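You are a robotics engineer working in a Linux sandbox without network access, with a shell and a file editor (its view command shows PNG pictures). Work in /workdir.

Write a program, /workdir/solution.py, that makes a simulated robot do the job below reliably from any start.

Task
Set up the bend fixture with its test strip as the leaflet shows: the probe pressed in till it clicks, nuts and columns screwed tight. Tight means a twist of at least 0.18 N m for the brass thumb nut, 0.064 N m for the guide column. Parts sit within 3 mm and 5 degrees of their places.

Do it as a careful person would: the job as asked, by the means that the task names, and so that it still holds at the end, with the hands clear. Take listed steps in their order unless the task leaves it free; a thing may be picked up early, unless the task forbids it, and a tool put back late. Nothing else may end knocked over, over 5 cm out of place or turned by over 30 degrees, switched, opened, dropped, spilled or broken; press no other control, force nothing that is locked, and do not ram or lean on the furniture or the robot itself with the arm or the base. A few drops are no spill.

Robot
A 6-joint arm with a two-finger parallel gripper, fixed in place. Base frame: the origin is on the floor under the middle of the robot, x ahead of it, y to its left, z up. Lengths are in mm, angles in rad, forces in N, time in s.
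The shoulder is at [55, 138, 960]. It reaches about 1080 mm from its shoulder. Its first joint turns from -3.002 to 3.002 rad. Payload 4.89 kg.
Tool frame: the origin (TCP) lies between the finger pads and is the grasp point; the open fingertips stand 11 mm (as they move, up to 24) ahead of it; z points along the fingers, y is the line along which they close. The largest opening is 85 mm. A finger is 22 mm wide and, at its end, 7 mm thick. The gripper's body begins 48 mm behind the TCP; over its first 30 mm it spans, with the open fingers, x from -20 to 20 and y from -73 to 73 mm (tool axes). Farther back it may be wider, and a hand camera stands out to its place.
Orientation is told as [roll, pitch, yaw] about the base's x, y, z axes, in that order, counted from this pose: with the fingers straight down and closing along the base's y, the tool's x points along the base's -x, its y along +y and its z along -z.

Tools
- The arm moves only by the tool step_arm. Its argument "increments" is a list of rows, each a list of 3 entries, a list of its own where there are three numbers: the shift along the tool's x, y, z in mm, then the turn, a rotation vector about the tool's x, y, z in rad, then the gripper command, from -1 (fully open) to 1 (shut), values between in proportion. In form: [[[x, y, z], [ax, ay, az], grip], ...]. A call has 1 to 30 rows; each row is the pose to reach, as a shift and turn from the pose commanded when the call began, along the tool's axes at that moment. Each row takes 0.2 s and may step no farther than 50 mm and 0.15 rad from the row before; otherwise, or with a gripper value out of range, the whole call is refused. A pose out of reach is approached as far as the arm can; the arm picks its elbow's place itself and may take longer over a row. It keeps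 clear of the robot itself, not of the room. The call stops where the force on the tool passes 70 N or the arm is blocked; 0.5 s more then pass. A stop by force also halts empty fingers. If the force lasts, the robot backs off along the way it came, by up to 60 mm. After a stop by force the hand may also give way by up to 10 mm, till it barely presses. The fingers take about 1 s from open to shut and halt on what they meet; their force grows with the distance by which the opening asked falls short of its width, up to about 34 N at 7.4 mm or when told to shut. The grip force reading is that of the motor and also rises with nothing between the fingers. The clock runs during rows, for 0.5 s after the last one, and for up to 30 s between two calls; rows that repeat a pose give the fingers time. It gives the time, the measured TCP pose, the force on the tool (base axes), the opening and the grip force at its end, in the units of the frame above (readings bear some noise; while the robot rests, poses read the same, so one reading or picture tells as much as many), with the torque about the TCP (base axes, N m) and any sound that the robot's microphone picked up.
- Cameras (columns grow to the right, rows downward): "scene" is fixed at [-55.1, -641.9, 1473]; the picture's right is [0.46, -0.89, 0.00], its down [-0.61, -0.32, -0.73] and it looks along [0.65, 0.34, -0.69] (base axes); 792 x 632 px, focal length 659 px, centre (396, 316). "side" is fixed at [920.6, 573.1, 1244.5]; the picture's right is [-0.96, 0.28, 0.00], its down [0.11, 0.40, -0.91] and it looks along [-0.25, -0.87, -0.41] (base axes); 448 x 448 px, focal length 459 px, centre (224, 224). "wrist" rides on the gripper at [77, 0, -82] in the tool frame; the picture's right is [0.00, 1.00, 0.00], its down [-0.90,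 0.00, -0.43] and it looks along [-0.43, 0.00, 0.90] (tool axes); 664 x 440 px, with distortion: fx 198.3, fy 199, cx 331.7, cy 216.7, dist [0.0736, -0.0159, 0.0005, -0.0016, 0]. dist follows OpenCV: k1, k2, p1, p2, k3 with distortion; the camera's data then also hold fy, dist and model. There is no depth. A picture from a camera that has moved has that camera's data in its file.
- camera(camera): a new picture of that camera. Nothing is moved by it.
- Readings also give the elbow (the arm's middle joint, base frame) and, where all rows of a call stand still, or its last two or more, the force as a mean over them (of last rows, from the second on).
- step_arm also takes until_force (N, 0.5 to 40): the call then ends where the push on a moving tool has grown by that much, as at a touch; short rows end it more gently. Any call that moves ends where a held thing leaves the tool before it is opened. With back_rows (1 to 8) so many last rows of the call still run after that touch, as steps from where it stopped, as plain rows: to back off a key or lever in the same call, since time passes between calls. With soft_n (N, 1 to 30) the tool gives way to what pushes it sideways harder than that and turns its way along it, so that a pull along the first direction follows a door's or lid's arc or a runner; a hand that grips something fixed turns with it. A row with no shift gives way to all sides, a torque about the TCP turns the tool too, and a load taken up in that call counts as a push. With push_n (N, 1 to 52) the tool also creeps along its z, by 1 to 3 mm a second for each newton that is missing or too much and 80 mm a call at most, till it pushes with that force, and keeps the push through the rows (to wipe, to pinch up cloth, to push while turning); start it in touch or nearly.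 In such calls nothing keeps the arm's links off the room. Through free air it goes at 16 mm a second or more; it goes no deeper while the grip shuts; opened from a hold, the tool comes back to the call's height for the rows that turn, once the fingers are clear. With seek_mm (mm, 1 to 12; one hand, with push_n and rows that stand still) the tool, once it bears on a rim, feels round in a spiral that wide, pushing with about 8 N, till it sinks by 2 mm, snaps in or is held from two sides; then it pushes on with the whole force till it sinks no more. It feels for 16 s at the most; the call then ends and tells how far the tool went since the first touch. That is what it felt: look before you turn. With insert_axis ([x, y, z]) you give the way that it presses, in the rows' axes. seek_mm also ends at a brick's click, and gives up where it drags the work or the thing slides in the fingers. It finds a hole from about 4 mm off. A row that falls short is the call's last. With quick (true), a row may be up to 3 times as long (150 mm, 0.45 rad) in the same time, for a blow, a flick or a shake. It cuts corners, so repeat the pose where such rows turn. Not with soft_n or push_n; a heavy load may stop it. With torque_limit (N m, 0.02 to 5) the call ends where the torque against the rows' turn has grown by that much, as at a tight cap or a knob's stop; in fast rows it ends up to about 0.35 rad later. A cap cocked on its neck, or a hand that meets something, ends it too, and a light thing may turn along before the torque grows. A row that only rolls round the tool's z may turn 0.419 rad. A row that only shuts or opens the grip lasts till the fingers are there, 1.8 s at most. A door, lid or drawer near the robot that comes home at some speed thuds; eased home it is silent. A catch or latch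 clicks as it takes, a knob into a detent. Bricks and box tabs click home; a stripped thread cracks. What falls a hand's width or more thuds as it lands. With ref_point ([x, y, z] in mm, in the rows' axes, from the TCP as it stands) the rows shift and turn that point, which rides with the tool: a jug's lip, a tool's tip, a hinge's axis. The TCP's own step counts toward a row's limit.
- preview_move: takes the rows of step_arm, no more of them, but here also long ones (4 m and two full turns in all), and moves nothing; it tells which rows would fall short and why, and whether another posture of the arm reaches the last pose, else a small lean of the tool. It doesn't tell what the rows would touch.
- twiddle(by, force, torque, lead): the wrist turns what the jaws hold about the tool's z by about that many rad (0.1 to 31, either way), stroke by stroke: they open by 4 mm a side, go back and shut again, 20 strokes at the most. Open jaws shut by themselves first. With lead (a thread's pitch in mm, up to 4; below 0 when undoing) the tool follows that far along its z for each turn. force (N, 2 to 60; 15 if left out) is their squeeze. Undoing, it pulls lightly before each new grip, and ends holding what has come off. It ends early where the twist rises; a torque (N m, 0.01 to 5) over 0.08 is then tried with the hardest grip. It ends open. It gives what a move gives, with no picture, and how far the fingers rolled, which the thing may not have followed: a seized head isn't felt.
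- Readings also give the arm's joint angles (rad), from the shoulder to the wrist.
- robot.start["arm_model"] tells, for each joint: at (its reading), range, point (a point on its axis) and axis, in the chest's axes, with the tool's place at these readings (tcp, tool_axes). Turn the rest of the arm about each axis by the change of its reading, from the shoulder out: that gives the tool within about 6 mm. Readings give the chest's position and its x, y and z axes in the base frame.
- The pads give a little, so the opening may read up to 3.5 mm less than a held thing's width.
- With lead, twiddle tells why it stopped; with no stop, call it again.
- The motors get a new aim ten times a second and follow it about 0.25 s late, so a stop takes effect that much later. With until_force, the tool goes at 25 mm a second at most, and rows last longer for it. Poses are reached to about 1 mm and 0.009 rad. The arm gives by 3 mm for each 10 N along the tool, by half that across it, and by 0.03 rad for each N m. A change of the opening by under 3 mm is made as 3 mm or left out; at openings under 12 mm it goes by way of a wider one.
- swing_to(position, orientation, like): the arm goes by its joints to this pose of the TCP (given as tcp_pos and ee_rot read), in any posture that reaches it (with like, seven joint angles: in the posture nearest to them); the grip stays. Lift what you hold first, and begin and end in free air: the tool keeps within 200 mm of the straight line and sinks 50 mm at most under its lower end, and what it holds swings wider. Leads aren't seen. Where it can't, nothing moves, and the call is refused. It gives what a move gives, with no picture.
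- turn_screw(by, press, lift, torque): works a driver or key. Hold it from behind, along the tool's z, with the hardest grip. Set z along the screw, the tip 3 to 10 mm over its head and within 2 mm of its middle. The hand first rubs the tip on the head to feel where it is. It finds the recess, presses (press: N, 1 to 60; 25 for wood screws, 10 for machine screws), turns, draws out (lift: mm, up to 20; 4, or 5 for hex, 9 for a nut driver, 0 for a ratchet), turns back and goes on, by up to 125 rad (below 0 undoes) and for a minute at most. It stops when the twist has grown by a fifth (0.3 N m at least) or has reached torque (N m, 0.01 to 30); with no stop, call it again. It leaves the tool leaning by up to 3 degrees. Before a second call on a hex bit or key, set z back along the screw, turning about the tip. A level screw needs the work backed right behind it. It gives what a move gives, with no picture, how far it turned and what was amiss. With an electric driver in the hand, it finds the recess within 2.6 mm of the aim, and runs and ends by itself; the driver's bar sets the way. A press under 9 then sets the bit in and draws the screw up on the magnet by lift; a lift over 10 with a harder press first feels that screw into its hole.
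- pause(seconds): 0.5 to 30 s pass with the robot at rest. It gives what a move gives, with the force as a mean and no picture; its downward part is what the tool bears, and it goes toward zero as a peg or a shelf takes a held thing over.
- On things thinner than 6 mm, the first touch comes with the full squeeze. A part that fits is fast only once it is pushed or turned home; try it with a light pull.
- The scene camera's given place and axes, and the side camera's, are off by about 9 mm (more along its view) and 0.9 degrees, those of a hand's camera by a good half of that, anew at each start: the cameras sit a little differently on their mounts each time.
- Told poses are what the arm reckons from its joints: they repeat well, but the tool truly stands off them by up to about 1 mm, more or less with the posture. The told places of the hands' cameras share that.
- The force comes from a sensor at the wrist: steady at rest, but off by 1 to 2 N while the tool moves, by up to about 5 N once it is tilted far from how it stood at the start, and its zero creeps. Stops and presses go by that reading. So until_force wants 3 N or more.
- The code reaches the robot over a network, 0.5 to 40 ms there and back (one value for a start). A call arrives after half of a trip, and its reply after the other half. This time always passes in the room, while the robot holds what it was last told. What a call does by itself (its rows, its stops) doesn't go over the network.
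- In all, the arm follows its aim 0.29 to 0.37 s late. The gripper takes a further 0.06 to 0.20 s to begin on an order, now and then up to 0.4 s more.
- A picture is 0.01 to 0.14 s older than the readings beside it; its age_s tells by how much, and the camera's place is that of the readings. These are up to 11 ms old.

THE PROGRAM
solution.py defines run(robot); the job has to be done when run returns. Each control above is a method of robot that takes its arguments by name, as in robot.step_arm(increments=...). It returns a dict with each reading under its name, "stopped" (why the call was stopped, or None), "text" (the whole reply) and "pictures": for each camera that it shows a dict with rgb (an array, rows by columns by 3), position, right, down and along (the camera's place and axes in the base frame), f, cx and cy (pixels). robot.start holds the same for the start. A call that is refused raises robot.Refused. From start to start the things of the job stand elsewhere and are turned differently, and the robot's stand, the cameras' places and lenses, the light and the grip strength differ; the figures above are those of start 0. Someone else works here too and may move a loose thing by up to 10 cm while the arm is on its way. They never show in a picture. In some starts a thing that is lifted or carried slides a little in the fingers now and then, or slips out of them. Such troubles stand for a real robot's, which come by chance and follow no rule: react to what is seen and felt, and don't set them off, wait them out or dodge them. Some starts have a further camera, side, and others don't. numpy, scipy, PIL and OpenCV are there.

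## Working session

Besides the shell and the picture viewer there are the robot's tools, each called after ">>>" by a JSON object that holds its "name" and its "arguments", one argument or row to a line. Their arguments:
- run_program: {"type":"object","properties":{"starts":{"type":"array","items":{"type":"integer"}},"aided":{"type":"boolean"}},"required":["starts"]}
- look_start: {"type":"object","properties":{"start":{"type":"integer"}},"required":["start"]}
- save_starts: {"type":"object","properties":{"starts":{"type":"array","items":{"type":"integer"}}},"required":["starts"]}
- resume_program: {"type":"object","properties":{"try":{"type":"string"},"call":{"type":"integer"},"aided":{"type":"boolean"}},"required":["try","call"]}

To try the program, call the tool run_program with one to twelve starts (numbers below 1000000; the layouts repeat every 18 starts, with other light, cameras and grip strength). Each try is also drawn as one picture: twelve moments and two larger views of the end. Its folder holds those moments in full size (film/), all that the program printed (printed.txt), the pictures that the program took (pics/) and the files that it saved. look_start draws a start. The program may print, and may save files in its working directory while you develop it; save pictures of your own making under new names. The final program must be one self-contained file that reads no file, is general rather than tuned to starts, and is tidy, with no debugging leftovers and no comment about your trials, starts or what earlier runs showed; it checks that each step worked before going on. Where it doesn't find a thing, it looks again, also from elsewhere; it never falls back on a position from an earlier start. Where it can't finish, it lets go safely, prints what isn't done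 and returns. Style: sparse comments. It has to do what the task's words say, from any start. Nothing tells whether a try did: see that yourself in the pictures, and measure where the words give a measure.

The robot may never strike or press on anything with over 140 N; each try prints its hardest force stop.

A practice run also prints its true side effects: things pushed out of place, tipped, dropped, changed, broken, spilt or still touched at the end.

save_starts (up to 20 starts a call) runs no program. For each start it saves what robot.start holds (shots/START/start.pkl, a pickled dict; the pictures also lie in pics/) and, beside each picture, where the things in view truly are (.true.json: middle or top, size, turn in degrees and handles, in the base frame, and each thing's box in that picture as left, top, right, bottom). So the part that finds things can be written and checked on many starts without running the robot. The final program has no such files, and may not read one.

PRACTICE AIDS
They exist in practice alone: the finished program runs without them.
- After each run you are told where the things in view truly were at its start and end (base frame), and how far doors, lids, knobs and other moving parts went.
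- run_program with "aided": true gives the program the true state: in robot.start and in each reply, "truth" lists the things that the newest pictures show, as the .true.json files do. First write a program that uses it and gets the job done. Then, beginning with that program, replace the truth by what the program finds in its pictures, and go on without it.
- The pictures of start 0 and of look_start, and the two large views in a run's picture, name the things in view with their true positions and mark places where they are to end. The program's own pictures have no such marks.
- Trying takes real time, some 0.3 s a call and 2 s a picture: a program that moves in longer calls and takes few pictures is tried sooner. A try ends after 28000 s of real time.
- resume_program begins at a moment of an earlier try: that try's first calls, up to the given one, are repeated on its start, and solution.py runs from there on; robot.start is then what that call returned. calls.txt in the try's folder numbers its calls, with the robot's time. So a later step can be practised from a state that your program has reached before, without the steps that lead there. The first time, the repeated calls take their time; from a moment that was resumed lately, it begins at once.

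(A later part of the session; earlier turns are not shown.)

```bash
cd /workdir; wc -l src/*; cat mk.sh
```

```text
  248 src/a_geom.py
  172 src/b_shapes.py
   33 src/c_hand.py
  211 src/d_view.py
  137 src/e_arm.py
  259 src/f_world.py
  147 src/g_plan.py
  337 src/h_job.py
   38 src/x0.py
    8 src/x1.py
   39 src/y_log.py
 1629 total
#!/bin/bash
# dev build: ./mk.sh [extra script]; final build: ./mk.sh final
cd /workdir
if [ "$1" = final ]; then cat src/[a-w]_*.py | grep -v '#D$' > solution.py; else cat src/[a-w]_*.py src/y_log.py $1 > solution.py; fi
python3 -m py_compile solution.py
```

```bash
cd /workdir; cat src/h_job.py
```

```text
# ---------------------------------------------------------------- the job

class Fitter:
    def __init__(self, robot):
        self.robot, self.arm = robot, Arm(robot)
        self.bench = self.planner = None
        self.held = self.hold = self.shown = None
        self.fitted = {}

    # Moving and looking

    def outline(self):
        """Points of the hand and its load, in the tool's frame."""
        widths = {round(self.arm.width)} | (set() if self.held else {round(self.arm.opening)})
        load = [apply(self.hold, self.held.shape.points)] if self.held else []
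        return np.vstack([hand_shape(width).points for width in widths] + load)

    def go(self, T):
        self.arm.aim = self.arm.pose
        way = self.planner.route(self.arm.aim, T, self.outline())
        if not self.arm.rows([*way, way[-1]]):
            raise Trouble("the arm was stopped on its way")

    def look_at(self, point, distance, facing=None):
        T = self.planner.lookout(point, distance, self.arm.pose, self.outline(), facing)
        if T is None:
            return []
        self.go(T)
        return [self.arm.look()]

    def look_round(self, point, distance, radius, count):
        R = rot((heading(self.arm.pose[:3, 3] - point) + 0.5) * Z)
        return [view for way in ring(count) for view in self.look_at(point + radius * R @ way, distance)]

    def sightings(self):
        """Guesses at the bed's pose: from the fixed cameras first, then from the wrist, high up."""
        start = self.arm.pose
        middle, heights = np.array([600, -100]), range(680, 830, 35)
        for camera in sorted(set(self.robot.start["pictures"]) - {"wrist"}):
            yield find_bed(View(self.robot.start["pictures"][camera]), middle, 650, heights)
        for angle in (-0.6, -1.1, 0, 0.6):
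            T = turned(start, angle * Z, self.arm.kinematics.base)
            self.arm.line(raised(self.arm.aim, T[2, 3] - self.arm.aim[2, 3]))
            self.arm.rows(self.arm.kinematics.path(self.arm.aim, T))
            yield find_bed(self.arm.look(), T[:3, 3], 450, heights)

    def adopt(self, bed):
        if bed[:2, 1] @ bed[:2, 3] < 0:
            bed = bed @ turn(PI * Z)
        self.bench = Bench(bed)
        self.planner = Planner(self.arm.kinematics, self.bench)
        return bed

    def find_bench(self):
        """Finds the bed, and on it the wrist camera's true mount."""
        arm = self.arm
        for support, bed in self.sightings():
            if support < SURE:
                continue
            bed = self.adopt(bed)
            arm.opening = 0
            self.go(bed @ pose((0, -20, 230), rot(PI / 2 * Z) @ DOWN))
            views = [arm.look()]
            support, bed = find_bed(views[0], bed[:3, 3], 250, bed[2, 3] + np.array([-25, 0, 25]))
            if support < SURE:
                continue
            bed = self.adopt(bed)
            for yaw, tilt in ((0, 0.45), (-1.57, 0), (-2.3, 0), (0, 0), (0, -0.45), (1.57, 0), (2.3, 0)):
                R = rot((PI / 2 + yaw) * Z) @ DOWN @ rot(tilt * X)
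                self.go(bed @ pose(BED_TOP * Z - R @ (10, 0, 90), R))
                views.append(arm.look())
            mount, bed = calibrate(views, bed, np.eye(4), (16, 12, 9, 6, 4, 3, 2, 1.5, 1, 1))
            note("mount", mount[:3, 3], np.degrees(rotvec(mount)), bed[:3, 3], edge_support(BED_FACE, bed, views))  #D
            if edge_support(BED_FACE, bed, views) > 0.4:
                arm.mount = mount
                self.adopt(bed)
                return
        raise Trouble("the bed was not found")

    def survey(self):
        """Looks over the whole table and finds the parts that are not yet fitted."""
        bench, views = self.bench, []
        self.arm.opening = 0
        tag("survey")  #D
        jitter = np.random.default_rng(len(self.arm.offsets)).uniform(-25, 25, 2) * (bench.white is not None)
        for x, y in [(x, -105) for x in range(480, -481, -160)] + [(x, 105) for x in range(-560, 561, 160)]:
            views += self.look_at(apply(bench.frame, (*jitter + (x, y), 0)), 265, heading(-bench.frame[:3, 0]))
        bench.chart(views)
        bench.search(bench.missing(), views)
        note("survey", len(views), "missing", bench.missing())  #D

    def source(self, name, goal):
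        """A loose part of this kind, with fresh close views of it."""
        bench = self.bench
        for _ in range(4):
            loose = [part for part in bench.parts if part.kind.name == name and not part.placed]
            if not loose:
                self.survey()
                continue
            part = min(loose, key=lambda part: np.linalg.norm(part.middle - goal[:3, 3]))
            tag("inspect " + name)  #D
            views = self.look_round(part.middle, 165, 45, 2)
            was = part.pose  #D
            score, rival = bench.review(part, views)
            note("inspect", name, round(score, 2), round(rival, 2), miss(part, was))  #D
            if SURE < score < rival + 0.08:
                views += self.look_round(part.middle, 135, 20, 3)
                score, rival = bench.review(part, views)
                note("inspect more", name, round(score, 2), round(rival, 2), miss(part, was))  #D
            if score > SURE:
                return part, views
            bench.parts.remove(part)
            tag("seek " + name)  #D
            bench.search([name], views + self.look_round(part.middle, 230, 100, 4), part.middle)
        raise Trouble(f"no {name} was found")

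    # Handling

    def pick(self, part, move, views):
        """Grips a part and lifts it free."""
        arm, bench, take = self.arm, self.bench, move.take
        grasp = inv(part.pose) @ take.tool
        top = apply(part.pose, part.shape.corners)[:, 2].max()
        height = np.clip(top + 12 - apply(take.tool, hand_shape(take.opening).fingers)[:, 2].min(), 30, 70)
        back = height * unit(Z - take.tool[2, 1] * take.tool[:3, 1])
        arm.opening = take.opening
        tag("pick " + part.kind.name, part=part.pose)  #D
        self.go(shifted(take.tool, back))
        view, was = arm.look(), part.pose
        before = edge_support(part.shape, was, views, bench.others(part))
        part.pose = fit(part.shape, was, views + [view], (3, 2, 1.5, 1), SEATED, bench.others(part))
        now = edge_support(part.shape, part.pose, [view], bench.others(part))
        note("hover", round(before, 2), round(now, 2), miss(part, was))  #D
        if now < 0.45 * before:
            raise Trouble(f"the {part.kind.name} is no longer where it was")
        tool = part.pose @ grasp
        arm.creep(shifted(tool, back - 6 * Z))
        if not arm.line(tool, 4, until_force=8) and apart(arm.pose, tool)[0] > 2:
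            self.planner.failures.append(tool)
            raise Trouble(f"the fingers met something by the {part.kind.name}")
        width = arm.grip(0)
        tag("grip " + part.kind.name, part=part.pose)  #D
        view = arm.look()
        note("width", width, "off", (inv(tool) @ arm.pose)[:3, 3])  #D
        if abs(width - take.width) > 3:
            self.planner.failures.append(tool)
            bench.letdowns.append((part.kind.name, part.middle))
            arm.grip(max(take.opening, min(85.0, width + 6)))
            raise Trouble(f"the fingers did not close on the {part.kind.name} as they should")
        hold = inv(arm.pose) @ tool @ inv(take.tool) @ take.part
        self.held, self.hold = part, shifted(hold, -(inv(arm.pose) @ tool)[1, 3] * Y)
        self.shown = self.in_hand(view, self.hold)[0]
        bench.parts.remove(part)
        part.in_holder = False
        if not arm.line(raised(arm.aim, min(70, self.depth(part, part.pose) + 12)), 6):
            raise Trouble(f"the {part.kind.name} did not come along")

    def depth(self, part, T):
        """How far a part at this pose has to rise to be free."""
        return max(0.0, -self.bench.relief([part]).room(apply(T, part.shape.points), 6).min())

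    def in_hand(self, view, guess):
        """Where the held part shows in the tool's frame, and how much better that fits than the guess."""
        shape, T = self.held.shape, view.tool @ guess
        seen = fit(shape, T, [view], (6, 4, 3, 2, 1.5, 1), (2, 0.3, 2, 0.003, 0.1, 0.003), axes=view.tool[:3, :3])
        return inv(view.tool) @ seen, edge_support(shape, seen, [view]) - edge_support(shape, T, [view])

    def check_hold(self, view):
        """Follows a part that has slid in the fingers."""
        shown, gain = self.in_hand(view, self.shown)
        note("hold", round(edge_support(self.held.shape, view.tool @ shown, [view]), 2), round(gain, 2), apply(shown - self.shown, self.held.shape.centre), np.degrees(rotvec(shown @ inv(self.shown))[1]).round(1))  #D
        if gain > 0.2:
            self.hold, self.shown = shown @ inv(self.shown) @ self.hold, shown

    def bring(self, target, final):
        """Carries the held part to just above a pose; gives the tool's pose when it is there."""
        arm, part = self.arm, self.held
        depth = self.depth(part, target)
        self.go(raised(target, depth + 16) @ inv(self.hold))
        tag("bring " + part.kind.name, hold=self.hold, target=target)  #D
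        view = arm.look()
        self.check_hold(view)
        if final:
            drift = self.bench.register(view, [(part.shape, view.tool @ self.hold)])
            note("drift", (drift @ target - target)[:3, 3])  #D
            target = drift @ target
        tool = target @ inv(self.hold)
        arm.creep(raised(tool, depth + 5))
        return tool

    def seat(self, tool, above=0.0):
        """Lowers the held part till it is no more than this far above its home."""
        left = self.arm.touch(raised(tool, above))
        note("touch", round(left, 1))  #D
        for force in (8, 8, 20):
            if left > 2.5 and self.arm.width > 5:
                left = self.arm.push(raised(tool, above), force, 3)
                note("seek", round(left, 1))  #D
        if left > 2.5 or self.arm.width < 5:
            raise Trouble(f"the {self.held.kind.name} did not go in")

    def press(self, tool):
        """Presses the held probe in till it clicks."""
        left = self.arm.touch(tool)
        note("touch", round(left, 1))  #D
        for force in (30, 50):
            left = self.arm.push(tool, force, 3)
            note("press", force, round(left, 1))  #D
            if "snap" in self.arm.text.partition("heard")[2]:
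                return
        raise Trouble("the probe did not click")

    def release(self, opening):
        part = self.held
        part.pose, self.held = self.arm.pose @ self.hold, None
        self.bench.parts.append(part)
        self.arm.grip(opening)

    def screw(self, part, home):
        """Screws a part that stands on its thread down tight."""
        arm, (above, torque) = self.arm, THREADS[part.kind.name]
        _, width, lo, _, _ = part.kind.grips[0]

        def grip_pose(left):
            R = rot(heading(-arm.pose[:3, 0]) * Z) @ DOWN
            return pose(apply(home, lo) + (left + reach(width) + 0.5) * Z, R)

        if apart(arm.pose, grip_pose(above))[1] > 0.05:
            arm.line(raised(arm.aim, 35), 8)
            self.go(raised(grip_pose(above), 35))
            tag("regrip")  #D
            arm.look()  #D
            arm.creep(raised(grip_pose(above), 28))
            if arm.touch(raised(grip_pose(above), 6)) > 0:
                raise Trouble(f"the {part.kind.name} does not stand straight")
        for _ in range(5):
            arm.creep(grip_pose(above))
            height = arm.pose[2, 3]
            if arm.twiddle(torque):
                return
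            above = max(0.0, above - 2.5)
        raise Trouble(f"the {part.kind.name} did not get tight")

    def verify(self, part, goal):
        """Looks whether a part is in its place, and where the parts next to it now are."""
        bench = self.bench
        tag("verify " + part.kind.name, target=goal)  #D
        views = self.look_round(apply(goal, part.shape.centre), 150, 45, 2)
        part.pose = goal
        for view in views:
            bench.register(view)
        seen = fit(part.shape, goal, views, slack=(2, 2, 1, 0.02, 0.02, 0.05), others=bench.others(part))
        for each in [part] + [other for (name, _), other in self.fitted.items() if name in ("block", "head")]:
            if np.linalg.norm(each.middle - part.middle) < 60:
                each.pose = fit(each.shape, each.pose, views, (3, 2, 1.5, 1), FLAT, bench.others(each))
        score = bench.score(part.kind, seen, views, bench.others(part))
        note("verify", part.kind.name, round(score, 2), round(edge_support(part.shape, seen, views, bench.others(part)), 2), apply(inv(bench.frame) @ (seen - goal), part.shape.centre), np.degrees(part.kind.miss(seen, goal)[1]).round(1))  #D

    def fit_part(self, step):
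        """Takes one part to its place, by way of the table if it needs another grasp."""
        goal = (self.fitted[step.parent, step.side].pose if step.parent else self.bench.frame) @ step.place
        for _ in range(5):
            part, views = self.source(step.name, goal)
            move = self.planner.move(part, goal)
            if np.isinf(move.cost):
                self.bench.letdowns.append((step.name, part.middle))
                raise Trouble(f"there is no way to grasp the {step.name}")
            note("move", round(move.cost, 1), move.final, tilt(move.take.tool), tilt(move.leave.tool), move.take.opening)  #D
            self.pick(part, move, views)
            tool = self.bring(move.leave.part, move.final)
            if move.final:
                break
            left = self.arm.touch(tool)
            note("set down", round(left, 1))  #D
            self.release(move.leave.opening)
            self.arm.line(raised(self.arm.aim, 25), 8)
        else:
            raise Trouble(f"the {step.name} could not be turned the right way")
        home = tool @ self.hold
        if step.name == "probe":
            self.press(tool)
        else:
            self.seat(tool, THREADS.get(step.name, [0])[0])
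        self.release(move.leave.opening)
        if step.name in THREADS:
            self.screw(part, home)
        self.arm.line(raised(self.arm.aim, 30), 8)
        self.verify(part, goal)
        part.placed = True
        self.fitted[step.name, step.side] = part

    def recover(self):
        """Gets the hand empty and clear after a mishap."""
        arm, part = self.arm, self.held
        arm.aim = arm.pose
        if part and arm.width < 5:
            self.release(30)
            part.pose = self.bench.relief([part]).settle(part.shape, part.pose)
        elif part:
            arm.line(raised(arm.aim, self.depth(part, arm.pose @ self.hold) + 10), 6, until_force=30)
            grasp = Grasps(inv(self.hold)[None], np.array([arm.width]), np.zeros(1))
            stops = self.planner.stops(part.kind, self.bench.relief(), grasp)
            _, stance = min(map(cheapest, stops), key=first)
            T = arm.pose @ self.hold
            T = shifted(T, apply(stops[0].parts[0] - T, part.shape.centre))
            T = raised(T, self.bench.frame[2, 3] - apply(T, part.shape.corners)[:, 2].min())
            arm.touch(self.bring(stance.part if stance else T, False))
            self.release(arm.width + 14)
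        arm.line(raised(arm.aim, 30), 8)

    def work(self):
        self.find_bench()
        self.survey()
        for step in STEPS:
            note("== STEP", step.name, step.side)  #D
            for attempts_left in range(5, -1, -1):
                try:
                    self.fit_part(step)
                    break
                except Trouble as trouble:
                    if not attempts_left:
                        raise
                    print(f"Trying again: {trouble}.")
                    self.recover()
        self.go(self.bench.frame @ pose((0, -80, 300), rot(PI / 2 * Z) @ DOWN))


def run(robot):
    fitter = Fitter(robot)
    try:
        fitter.work()
        print("The bend fixture is set up.")
    except (Trouble, robot.Refused) as trouble:
        left = [step.name for step in STEPS if (step.name, step.side) not in fitter.fitted]
        print(f"Stopped: {trouble}. Not fitted: {', '.join(left)}.")
        fitter.recover()
```

```bash
cd /workdir; cat src/a_geom.py src/b_shapes.py src/c_hand.py
```

```text
"""Sets up the three-point bend fixture in the order of its leaflet.

Poses are 4x4 matrices in the base frame, in mm. Things are located by fitting their
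shapes to wrist pictures; grasps and paths are planned against the same shapes.
"""
import collections
import functools
import itertools

import cv2
import numpy as np
from scipy import ndimage
from scipy.spatial import ConvexHull, cKDTree
from scipy.spatial.transform import Rotation

X, Y, Z = np.eye(3)
PI = np.pi


class Trouble(Exception):
    """A step did not work out."""


# ---------------------------------------------------------------- geometry

def unit(v):
    v = np.asarray(v, float)
    return v / (np.linalg.norm(v, axis=-1, keepdims=True) + 1e-12)


def dot(a, b):
    return (a * b).sum(-1)


def rot(vector):
    return cv2.Rodrigues(np.asarray(vector, float))[0]


def rotvec(R):
    return Rotation.from_matrix(R[:3, :3]).as_rotvec()


def pose(p=(0, 0, 0), R=None):
    T = np.eye(4)
    T[:3, 3] = p
    if R is not None:
        T[:3, :3] = R
    return T


def turn(vector):
    return pose(R=rot(vector))


def inv(T):
    return pose(-T[:3, 3] @ T[:3, :3], T[:3, :3].T)


def apply(T, P):
    return np.asarray(P, float) @ T[:3, :3].T + T[:3, 3]


def apply_each(poses, P):
    return P @ poses[:, :3, :3].transpose(0, 2, 1) + poses[:, None, :3, 3]


def shifted(T, by):
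    return pose(by) @ T


def raised(T, by):
    return shifted(T, by * Z)


def turned(T, vector, about):
    return pose(about) @ turn(vector) @ pose(-np.asarray(about)) @ T


def swing(a, b):
    """The shortest rotation vector that takes direction a to b."""
    axis = np.cross(a, b)
    return unit(axis) * np.arctan2(np.linalg.norm(axis), np.dot(a, b))


def blend(A, B, t):
    return pose(A[:3, 3] + t * (B[:3, 3] - A[:3, 3]), A[:3, :3] @ rot(t * rotvec(inv(A) @ B)))


def apart(A, B):
    return np.linalg.norm(A[:3, 3] - B[:3, 3]), np.linalg.norm(rotvec(inv(A) @ B))


def heading(v):
    return np.arctan2(v[..., 1], v[..., 0])


def wrap(a):
    return (a + PI) % (2 * PI) - PI


def first(entry):
    return entry[0]


def best(scored):
    return max(scored, key=first)


def ring(n):
    a = np.arange(n) * 2 * PI / n
    return np.c_[np.cos(a), np.sin(a), np.zeros(n)]


def spins(n):
    return np.array([turn(2 * PI * i / n * Z) for i in range(n)])


def grid(lo, hi, step):
    x, y = np.meshgrid(np.arange(lo[0], hi[0], step), np.arange(lo[1], hi[1], step))
    return np.stack([x, y, 0 * x], -1).astype(float)


class Shape:
    """A union of convex solids, with its sharp edges and a coloured skin of points."""

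    def __init__(self, step=3.0):
        self.step = step
        self.planes, self.starts = np.zeros((0, 4)), []
        self.corners = np.zeros((0, 3))
        self.edges = np.zeros((0, 6))
        self.rounds = np.zeros((0, 6))
        self.skin = np.zeros((0, 7))
        self.holes = []

    def spread(self, length):
        n = max(2, int(round(length / self.step)))
        return (np.arange(n)[:, None] + 0.5) / n

    def solid(self, corners):
        self.starts.append(len(self.planes))
        self.planes = np.vstack([self.planes, np.unique(ConvexHull(corners).equations.round(5), axis=0)])
        self.corners = np.vstack([self.corners, corners])
        self.centre = (self.corners.min(0) + self.corners.max(0)) / 2
        self.radius = np.linalg.norm(self.corners - self.centre, axis=1).max()

    def cover(self, points, normals, colour):
        normals = np.broadcast_to(normals, points.shape)
        self.skin = np.vstack([self.skin, np.c_[points, normals, np.full(len(points), colour)]])

    def line(self, a, b):
        a, b = np.array(a, float), np.array(b, float)
        points = a + self.spread(np.linalg.norm(b - a)) * (b - a)
        self.edges = np.vstack([self.edges, np.c_[points, np.tile(unit(b - a), (len(points), 1))]])
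        return self

    def circle(self, centre, r):
        u = ring(max(12, int(2 * PI * r / self.step)))
        self.edges = np.vstack([self.edges, np.c_[centre + r * u, np.cross(Z, u)]])
        return self

    def hole(self, centre, r):
        self.holes.append((np.array(centre, float), r))
        return self

    def box(self, lo, hi, colour=-1, edges=True, taper=0.0):
        lo, hi = np.minimum(lo, hi).astype(float), np.maximum(lo, hi).astype(float)
        corners = np.array(list(itertools.product(*zip(lo, hi))))
        corners[1::2, 0] += taper * np.array([1, 1, -1, -1])
        self.solid(corners)
        for i, j in itertools.combinations(range(8), 2):
            if edges and i ^ j in (1, 2, 4):
                self.line(corners[i], corners[j])
        grid = [a + self.spread(b - a)[:, 0] * (b - a) for a, b in zip(lo, hi)]
        for k, (end, sign) in itertools.product(range(3), ((lo, -1), (hi, 1))):
            face = np.array(list(itertools.product(*grid[:k], [end[k]], *grid[k + 1:])))
            self.cover(face, sign * np.eye(3)[k], colour)
        return self

    def drum(self, r0, z0, z1, colour=-1, r1=None, at=(0, 0), edges=True, shows=1.0):
        """A cylinder or cone. A polished one mirrors the table at its sides and shows only part of its width."""
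        r1 = r0 if r1 is None else r1
        foot = np.array([*at, 0.0])
        self.solid(np.vstack([foot + 1.01 * r * ring(16) + z * Z for r, z in ((r0, z0), (r1, z1))]))
        for r, z, sign in ((r0, z0, -1), (r1, z1, 1)):
            if edges:
                self.circle(foot + z * Z, r)
            for s in self.spread(r)[:, 0] * r:
                self.cover(foot + z * Z + s * ring(max(3, int(2 * PI * s / self.step))), sign * Z, colour)
        slope = (r1 - r0) / (z1 - z0)
        for z in z0 + self.spread(z1 - z0)[:, 0] * (z1 - z0):
            r = r0 + slope * (z - z0)
            u = ring(max(8, int(2 * PI * r / self.step)))
            self.cover(foot + z * Z + r * u, unit(u - slope * Z), colour)
            if edges:
                self.rounds = np.vstack([self.rounds, [[*at, z, shows * r, slope, side] for side in (-1, 1)]])
        return self

    def done(self):
        self.skin = self.skin[self.distance(self.skin[:, :3] + 0.5 * self.skin[:, 3:6]) > 0]
        # Where two solids join flush there is no edge: half of what surrounds it is material.
        self.edges = self.edges[np.unique(self.edges[:, :3].round(2), axis=0, return_index=True)[1]]
        P, T = self.edges[:, :3], self.edges[:, 3:]
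        a = unit(np.where(abs(T[:, 2:]) > 0.9, X, np.cross(T, Z)))
        around = ring(24) @ rot(0.13 * Z)
        filled = np.mean([self.distance(P + 1.5 * (i * a + j * np.cross(T, a))) < 0.1 for i, j, _ in around], 0)
        self.edges = self.edges[(abs(filled - 0.5) > 0.07) & (filled < 0.9)]
        for centre, r in self.holes:
            self.skin = self.skin[np.linalg.norm(self.skin[:, :3] - centre, axis=1) > r + 1]
            self.circle(centre, r)
        self.points = np.vstack([self.skin[:, :3], self.edges[:, :3], self.corners])
        return self

    def distance(self, P):
        """Signed distance of points from the surface; an underestimate off the corners."""
        d = P @ self.planes[:, :3].T + self.planes[:, 3]
        return np.maximum.reduceat(d, self.starts, axis=-1).min(-1)

    def hides(self, P, eye, grow=-0.25):
        """Whether the shape, grown by so much, lies between each point and the eye."""
        d0 = (P @ self.planes[:, :3].T + self.planes[:, 3] - grow).astype(np.float32)
        d1 = (self.planes[:, :3] @ eye + self.planes[:, 3] - grow).astype(np.float32)
        closing = d0 - d1
        t = d0 / np.where(closing == 0, np.float32(1e-6), closing)
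        enter = np.maximum.reduceat(np.where(closing >= 0, t, 0), self.starts, axis=1)
        leave = np.minimum.reduceat(np.where(closing < 0, t, 1), self.starts, axis=1)
        return (np.maximum(enter, 0) < np.minimum(leave, 1)).any(1)

    def top(self, P, up):
        """How far along up from each point the shape ends; zero where it is missed."""
        slope = self.planes[:, :3] @ up
        slope[abs(slope) < 1e-6] = 1e-6
        t = -(P @ self.planes[:, :3].T + self.planes[:, 3]) / slope
        enter = np.maximum.reduceat(np.where(slope < 0, t, -np.inf), self.starts, axis=-1)
        leave = np.minimum.reduceat(np.where(slope > 0, t, np.inf), self.starts, axis=-1)
        return np.where(leave > enter, leave, 0).max(-1)

    def contour(self, eye):
        """Points and tangents of the edges and outlines that show from the eye."""
        centre, (r, slope, side) = self.rounds[:, :3], self.rounds[:, 3:].T
        to = eye - centre
        c = (r + slope * to[:, 2]) / (np.hypot(to[:, 0], to[:, 1]) + 1e-9)
        a = np.arctan2(to[:, 1], to[:, 0]) + side * np.arccos(np.clip(c, -1, 1))
        u = np.c_[np.cos(a), np.sin(a), 0 * a]
        outline = np.c_[centre + r[:, None] * u, unit(slope[:, None] * u + Z)][abs(c) < 1]
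        E = np.vstack([self.edges, outline])
        E = E[~self.hides(E[:, :3], eye)]
        return E[:, :3], E[:, 3:]


# ---------------------------------------------------------------- the things of the job

TABLE, GREEN, BLUE, RED, ORANGE, BLACK, STEEL, BRASS, BRONZE = range(9)

# Hue in degrees, saturation and lightness, all relative to the colour of the table top.
COLOURS = [(TABLE, (0, 360), (0, 0.07), (0.35, 9)), 
           (GREEN, (165, 222), (0.18, 9), (0.15, 9)), (BLUE, (225, 256), (0.48, 9), (0.15, 9)),
           (RED, (10, 41), (0.4, 9), (0.15, 9)), (ORANGE, (42, 63), (0.4, 9), (0.15, 9)),
           (BLACK, (0, 160), (0, 0.25), (0, 0.45)), (BLACK, (222, 290), (0.08, 0.52), (0, 0.9)),
           (STEEL, (226, 285), (0.07, 0.42), (0.28, 9)), (BRASS, (67, 115), (0.24, 9), (0.2, 9)),
           (BRONZE, (45, 72), (0.24, 9), (0.15, 9)), (BRASS, (67, 130), (0.08, 9), (1.1, 9)),
           (BRONZE, (40, 90), (0.08, 9), (1.1, 9))]

BED_TOP, BOARD_TOP, STUD_X, COLUMN_Y = 20.0, 6.0, 97.5, 49.0
STUD_HOLE, GROOVE, PITCH = 26.5, -25.3, 1.25
HOLDERS = {"washer": (-65, -66, 14), "pin": (-65, -6, 10.5), "bush": (-7, -6, 7),
           "column": (62, 12, 9.3), "strip": (16, 78, 13.8)}


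def bed_shape():
    bed = Shape(5).box((-125, -66, 0), (125, 66, BED_TOP), BLACK)
    for i in (-1, 1):
        bed.drum(4, BED_TOP, 46, at=(i * STUD_X, 0))
        for j in (-1, 1):
            bed.box((i * 32, j * 22.3, BED_TOP), (i * 112, j * 26.3, BED_TOP + 5))
    for y in (-COLUMN_Y, 0, COLUMN_Y):
        bed.hole((0, y, BED_TOP), 5.2)
    return bed.done()


def bed_face_shape():
    """The bed with only its most exact edges: the outline and the holes of its top."""
    face = bed_shape()
    x, y, z = abs(face.edges[:, :3]).T
    face.edges, face.rounds = face.edges[(z == BED_TOP) & ((x < 10) | (x > 120) | (y > 60))], face.rounds[:0]
    return face


def block_shape():
    block = Shape().box((-10.3, -20, 0), (40.5, 20, 10), STEEL).box((-40, -20, 0), (-10.3, 20, 23), STEEL)
    for x in (-40, -18.6):
        block.box((x, -20, 23), (x + 8.3, 20, 27.5)).box((x, -20, 27.5), (x + 8.3, 20, 30), STEEL, taper=2.1)
    for x, z in itertools.product((0, STUD_HOLE), (0, 10)):
        block.hole((x, 0, z), 5.2)
    return block.done()


def probe_shape():
    """Only its thin ends tell which way the probe lies, so they get more points."""
    probe = Shape(1.2).drum(4, 0.5, 10).drum(1.4, 31.8, 43.3)
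    probe.step = 2.5
    return probe.drum(9.9, 10, 31.8, ORANGE)


def holders_shape(side):
    """The holders and the label of a kit board; side is the way along x that leads away from the bed."""
    holders = Shape(8).box((side * 45, -81, BOARD_TOP), (side * 71, -55, 22))
    holders.box((-39, -160, BOARD_TOP), (39, -143, BOARD_TOP + 0.2))
    holders.drum(10, BOARD_TOP, 20, at=(33, 113) if side > 0 else (62, 136))
    for name, r, top in (("washer", 6, 13.5), ("pin", 8, 20), ("bush", 15, 20), ("column", 8, 19)):
        x, y, _ = HOLDERS[name]
        holders.drum(r, BOARD_TOP, top, at=(side * x, y))
    if side < 0:
        x, y, z = HOLDERS["strip"]
        holders.box((-x - 45, y - 12, BOARD_TOP), (-x + 45, y + 12, z))
    return holders.done()


def leaflet_shape():
    leaflet = Shape(10).box((-210, 0, -4), (210, 297, 0))
    picture = [(83, 18, 0), (194, 18, 0), (194, 86, 0), (83, 86, 0)]
    leaflet.done()
    for i in range(4):
        leaflet.line(picture[i - 1], picture[i])
    return leaflet


BED, BED_FACE, LEAFLET = bed_shape(), bed_face_shape(), leaflet_shape()
BOARD = Shape(8).box((-94, -164, 0), (94, 164, BOARD_TOP), GREEN).done()
UNCHARTED = Shape(200).box((200, -400, 0), (750, 500, 120)).box((-200, -400, 0), (-750, 500, 120))


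class Kind:
    """A kind of part.

    ups: its axes that can point up when it lies about; the first `stable` may be used to set it down.
    same: the turns that leave it looking the same.
    grips: closing axis, width, the patch that the pads may bear on (two corners) and an extra cost.
    """

    def __init__(self, name, shape, colour, ups, stable, same, grips):
        self.name, self.shape, self.colour, self.grips = name, shape.done(), colour, grips
        self.ups, self.stable, self.same = np.array(ups), stable, same
        self.round = len(same) > 4
        size = np.ptp(shape.corners, axis=0)
        turns = [turned(np.eye(4), vector, shape.centre) for vector in Rotation.create_group("O").as_rotvec()]
        self.lookalikes = list({self.key(inv(T)): T for T in turns if np.allclose(abs(T[:3, :3]) @ size, size, 0.35)}.values())

    def key(self, T):
        """Equal for poses in its frame that its symmetry makes alike."""
        return min(tuple(S.flat) for S in (self.same @ T).round(2))

    def miss(self, A, B):
        """The distance and the angle between two of its poses."""
        turns = inv(A) @ B @ self.same
        cosines = turns[:, 2, 2] if self.round else (np.trace(turns, axis1=1, axis2=2) - 2) / 2
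        return np.linalg.norm(apply(A - B, self.shape.centre)), np.arccos(cosines.max().clip(-1, 1))

    def rests(self, up, count):
        """Its poses on the plane z = 0 with this axis up, turned about its middle."""
        T = turn(PI * X if up[2] < 0 else swing(up, Z)) @ pose(-self.shape.centre)
        T = shifted(T, -apply(T, self.shape.corners)[:, 2].min() * Z)
        return spins(1 if self.round and up[2] else count) @ T


ROUND = spins(24)
FLIP = turn(PI * X)
KINDS = {kind.name: kind for kind in (
    Kind("head", Shape(4).box((-18, -66, 12.6), (18, 66, 30), BLUE).box((-17, -20, 0), (17, 20, 12.6), edges=False)
         .hole((0, 0, 30), 6.5).hole((0, -COLUMN_Y, 30), 13).hole((0, COLUMN_Y, 30), 13)
         .hole((0, -COLUMN_Y, 12.6), 13).hole((0, COLUMN_Y, 12.6), 13),
         BLUE, [Z, Y, X, -Z], 2, spins(2),
         [(X, 36, (0, y - 12, 15), (0, y + 12, 30), abs(y) / 20) for y in (0, -16, 16, -32, 32)]
         + [(Z, 17.4, (-12, 30, 21.3), (12, 44, 21.3), 2)]),
    Kind("strip", Shape(4).box((-62, -19, 0), (62, 19, 4.7), BRASS), BRASS, [Z], 1,
         np.vstack([spins(2), spins(2) @ turned(np.eye(4), PI * X, 2.35 * Z)]),
         [(Y, 38, (x - 12, 0, 0), (x + 12, 0, 4.7), abs(x) / 20) for x in (0, -20, 20, -40, 40)]),
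    Kind("pin", Shape().drum(4, 0, 9.5).drum(6, 9.5, 55, RED), RED, [X, Z, -Z], 1, ROUND,
         [(Y, 12, (0, 0, 38), (0, 0, 55), 0), (Y, 12, (0, 0, 15), (0, 0, 35), 1)]),
    Kind("probe", probe_shape(), ORANGE, [X, Z], 1, ROUND, [(Y, 19.7, (0, 0, 11), (0, 0, 31), 0)]),
    Kind("bush", Shape().drum(10.2, 0, 5, BRONZE, r1=11.7).drum(11.7, 5, 14, BRONZE).drum(15, 14, 26, BRONZE)
         .hole((0, 0, 26), 8.5).hole((0, 0, 0), 8.5),
         BRONZE, [Z, X, -Z], 2, ROUND, [(Y, 30, (0, 0, 15), (0, 0, 26), 0)]),
    Kind("nut", Shape().drum(8.7, 0, 9, BRASS).drum(13.4, 9, 21, BRASS).hole((0, 0, 21), 4.3).hole((0, 0, 0), 4.3),
         BRASS, [Z, X, -Z], 2, ROUND, [(Y, 26.8, (0, 0, 9), (0, 0, 21), 0)]),
    Kind("pad", Shape().drum(5, 0, 10, BLACK).drum(13, 10, 22, BLACK).drum(13, 22, 25, BLACK, r1=9),
         BLACK, [Z, X, -Z], 2, ROUND, [(Y, 25.8, (0, 0, 10), (0, 0, 22), 0)]),
    Kind("block", block_shape(), STEEL, [Z, X, Y, -Y, -Z], 4, spins(1),
         [(Y, 40, (-33, 0, 8), (-11, 0, 26), 0), (Y, 40, (-38, 0, 17), (-12, 0, 29), 1),
          (Y, 40, (-12, 0, 0), (12, 0, 10), 1.5), (X, 29.7, (-25.1, -12, 12), (-25.1, 12, 27), 0.7)]),
    Kind("column", Shape().drum(4, 0, 10).drum(7.9, 10, 104, STEEL).drum(7.9, 104, 107, STEEL, r1=6),
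         STEEL, [X, Z, -Z], 1, ROUND, [(Y, 15.7, (0, 0, 84), (0, 0, 104), 0), (Y, 15.7, (0, 0, 50), (0, 0, 70), 1)]),
    Kind("roller", Shape().drum(9, -27, -22, STEEL, shows=0.85).drum(6, -22, 22, STEEL, shows=0.85)
         .drum(9, 22, 27, STEEL, shows=0.85), STEEL, [X, Z], 1, np.vstack([ROUND, ROUND @ FLIP]),
         [(Z, 54, (-5, -5, 0), (5, 5, 0), 0), (Y, 12, (0, 0, -8), (0, 0, 8), 1)]),
    Kind("washer", Shape(2.5).drum(9.8, 0, 2.6, STEEL).hole((0, 0, 2.6), 4.5).hole((0, 0, 0), 4.5), STEEL, [Z], 1,
         np.vstack([ROUND, ROUND @ turned(np.eye(4), PI * X, 1.3 * Z)]), [(Y, 19.2, (0, 0, 0), (0, 0, 2.6), 0)]),
)}

Step = collections.namedtuple("Step", "name side place parent", defaults=[None])


def pair(name, place):
    return [Step(name, 1, pose(place)), Step(name, -1, turn(PI * Z) @ pose(place))]


# The leaflet's steps. A place is given in the frame of the bed, or of the part that it names.
STEPS = [Step("probe", 0, pose((0, 0, 10))),
         *pair("block", (STUD_X - STUD_HOLE, 0, BED_TOP)),
         *pair("washer", (STUD_X, 0, 30)),
         *pair("nut", (STUD_X, 0, 32.6)),
         *(Step("roller", side, pose((GROOVE, 0, 29), rot(PI / 2 * X)), "block") for side in (1, -1)),
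         *(Step("pin", side, pose((0, 0, 0.5)), "block") for side in (1, -1)),
         Step("strip", 0, pose((0, 0, 55))),
         *pair("column", (0, COLUMN_Y, 9.8)),
         Step("head", 0, pose((0, 0, 59.6))),
         *pair("bush", (0, COLUMN_Y, 75.6)),
         Step("pad", 0, pose((0, 0, 20)), "head")]
# How far above its home a thread takes, and the twist that it gets.
THREADS = {"nut": (7.4, 0.27), "column": (4.8, 0.12)}


# ---------------------------------------------------------------- the hand

DOWN = np.diag([-1.0, 1, -1])
CAMERA = pose((77, 0, -82), rot(-0.4450 * Y) @ rot(PI / 2 * Z))
SIGHT = rot(-0.2 * Y) @ Z


def reach(width):
    """How far the fingertips stand ahead of the TCP at this opening."""
    return np.sqrt(57.5 ** 2 - (width / 2 - 5.7) ** 2) - 33.2


@functools.cache
def hand_shape(width):
    hand, half, tip = Shape(3.7), width / 2, reach(width)
    for s in (-1, 1):
        hand.step = 3.7
        hand.box((-11, s * half, tip), (11, s * (half + 7.5), tip - 38))
        hand.box((-8, s * (half + 7.5), tip - 5), (8, s * (half + 14), tip - 38))
        hand.step = 8
        hand.box((-19.5, s * (half + 1), tip - 38), (19.5, s * (half + 18), tip - 52))
        hand.box((-14, s * (half + 10), tip - 44), (14, s * (half + 32), tip - 64))
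        hand.box((-20, s * 15, tip - 64), (20, s * (52 + 0.27 * width), -108))
    hand.box((-20, -30, -48), (20, 30, -105))
    hand.step = 11
    hand.drum(40, -200, -102)
    hand.box((-57, -22, -85), (-33, 22, -125))
    hand.box((35, -8, -98), (70, 8, -130)).box((66, -22, -80), (100, 22, -116))
    ahead = hand.done().points[:, 2] > tip - 39
    hand.fingers, hand.body = hand.points[ahead], hand.points[~ahead]
    return hand
```

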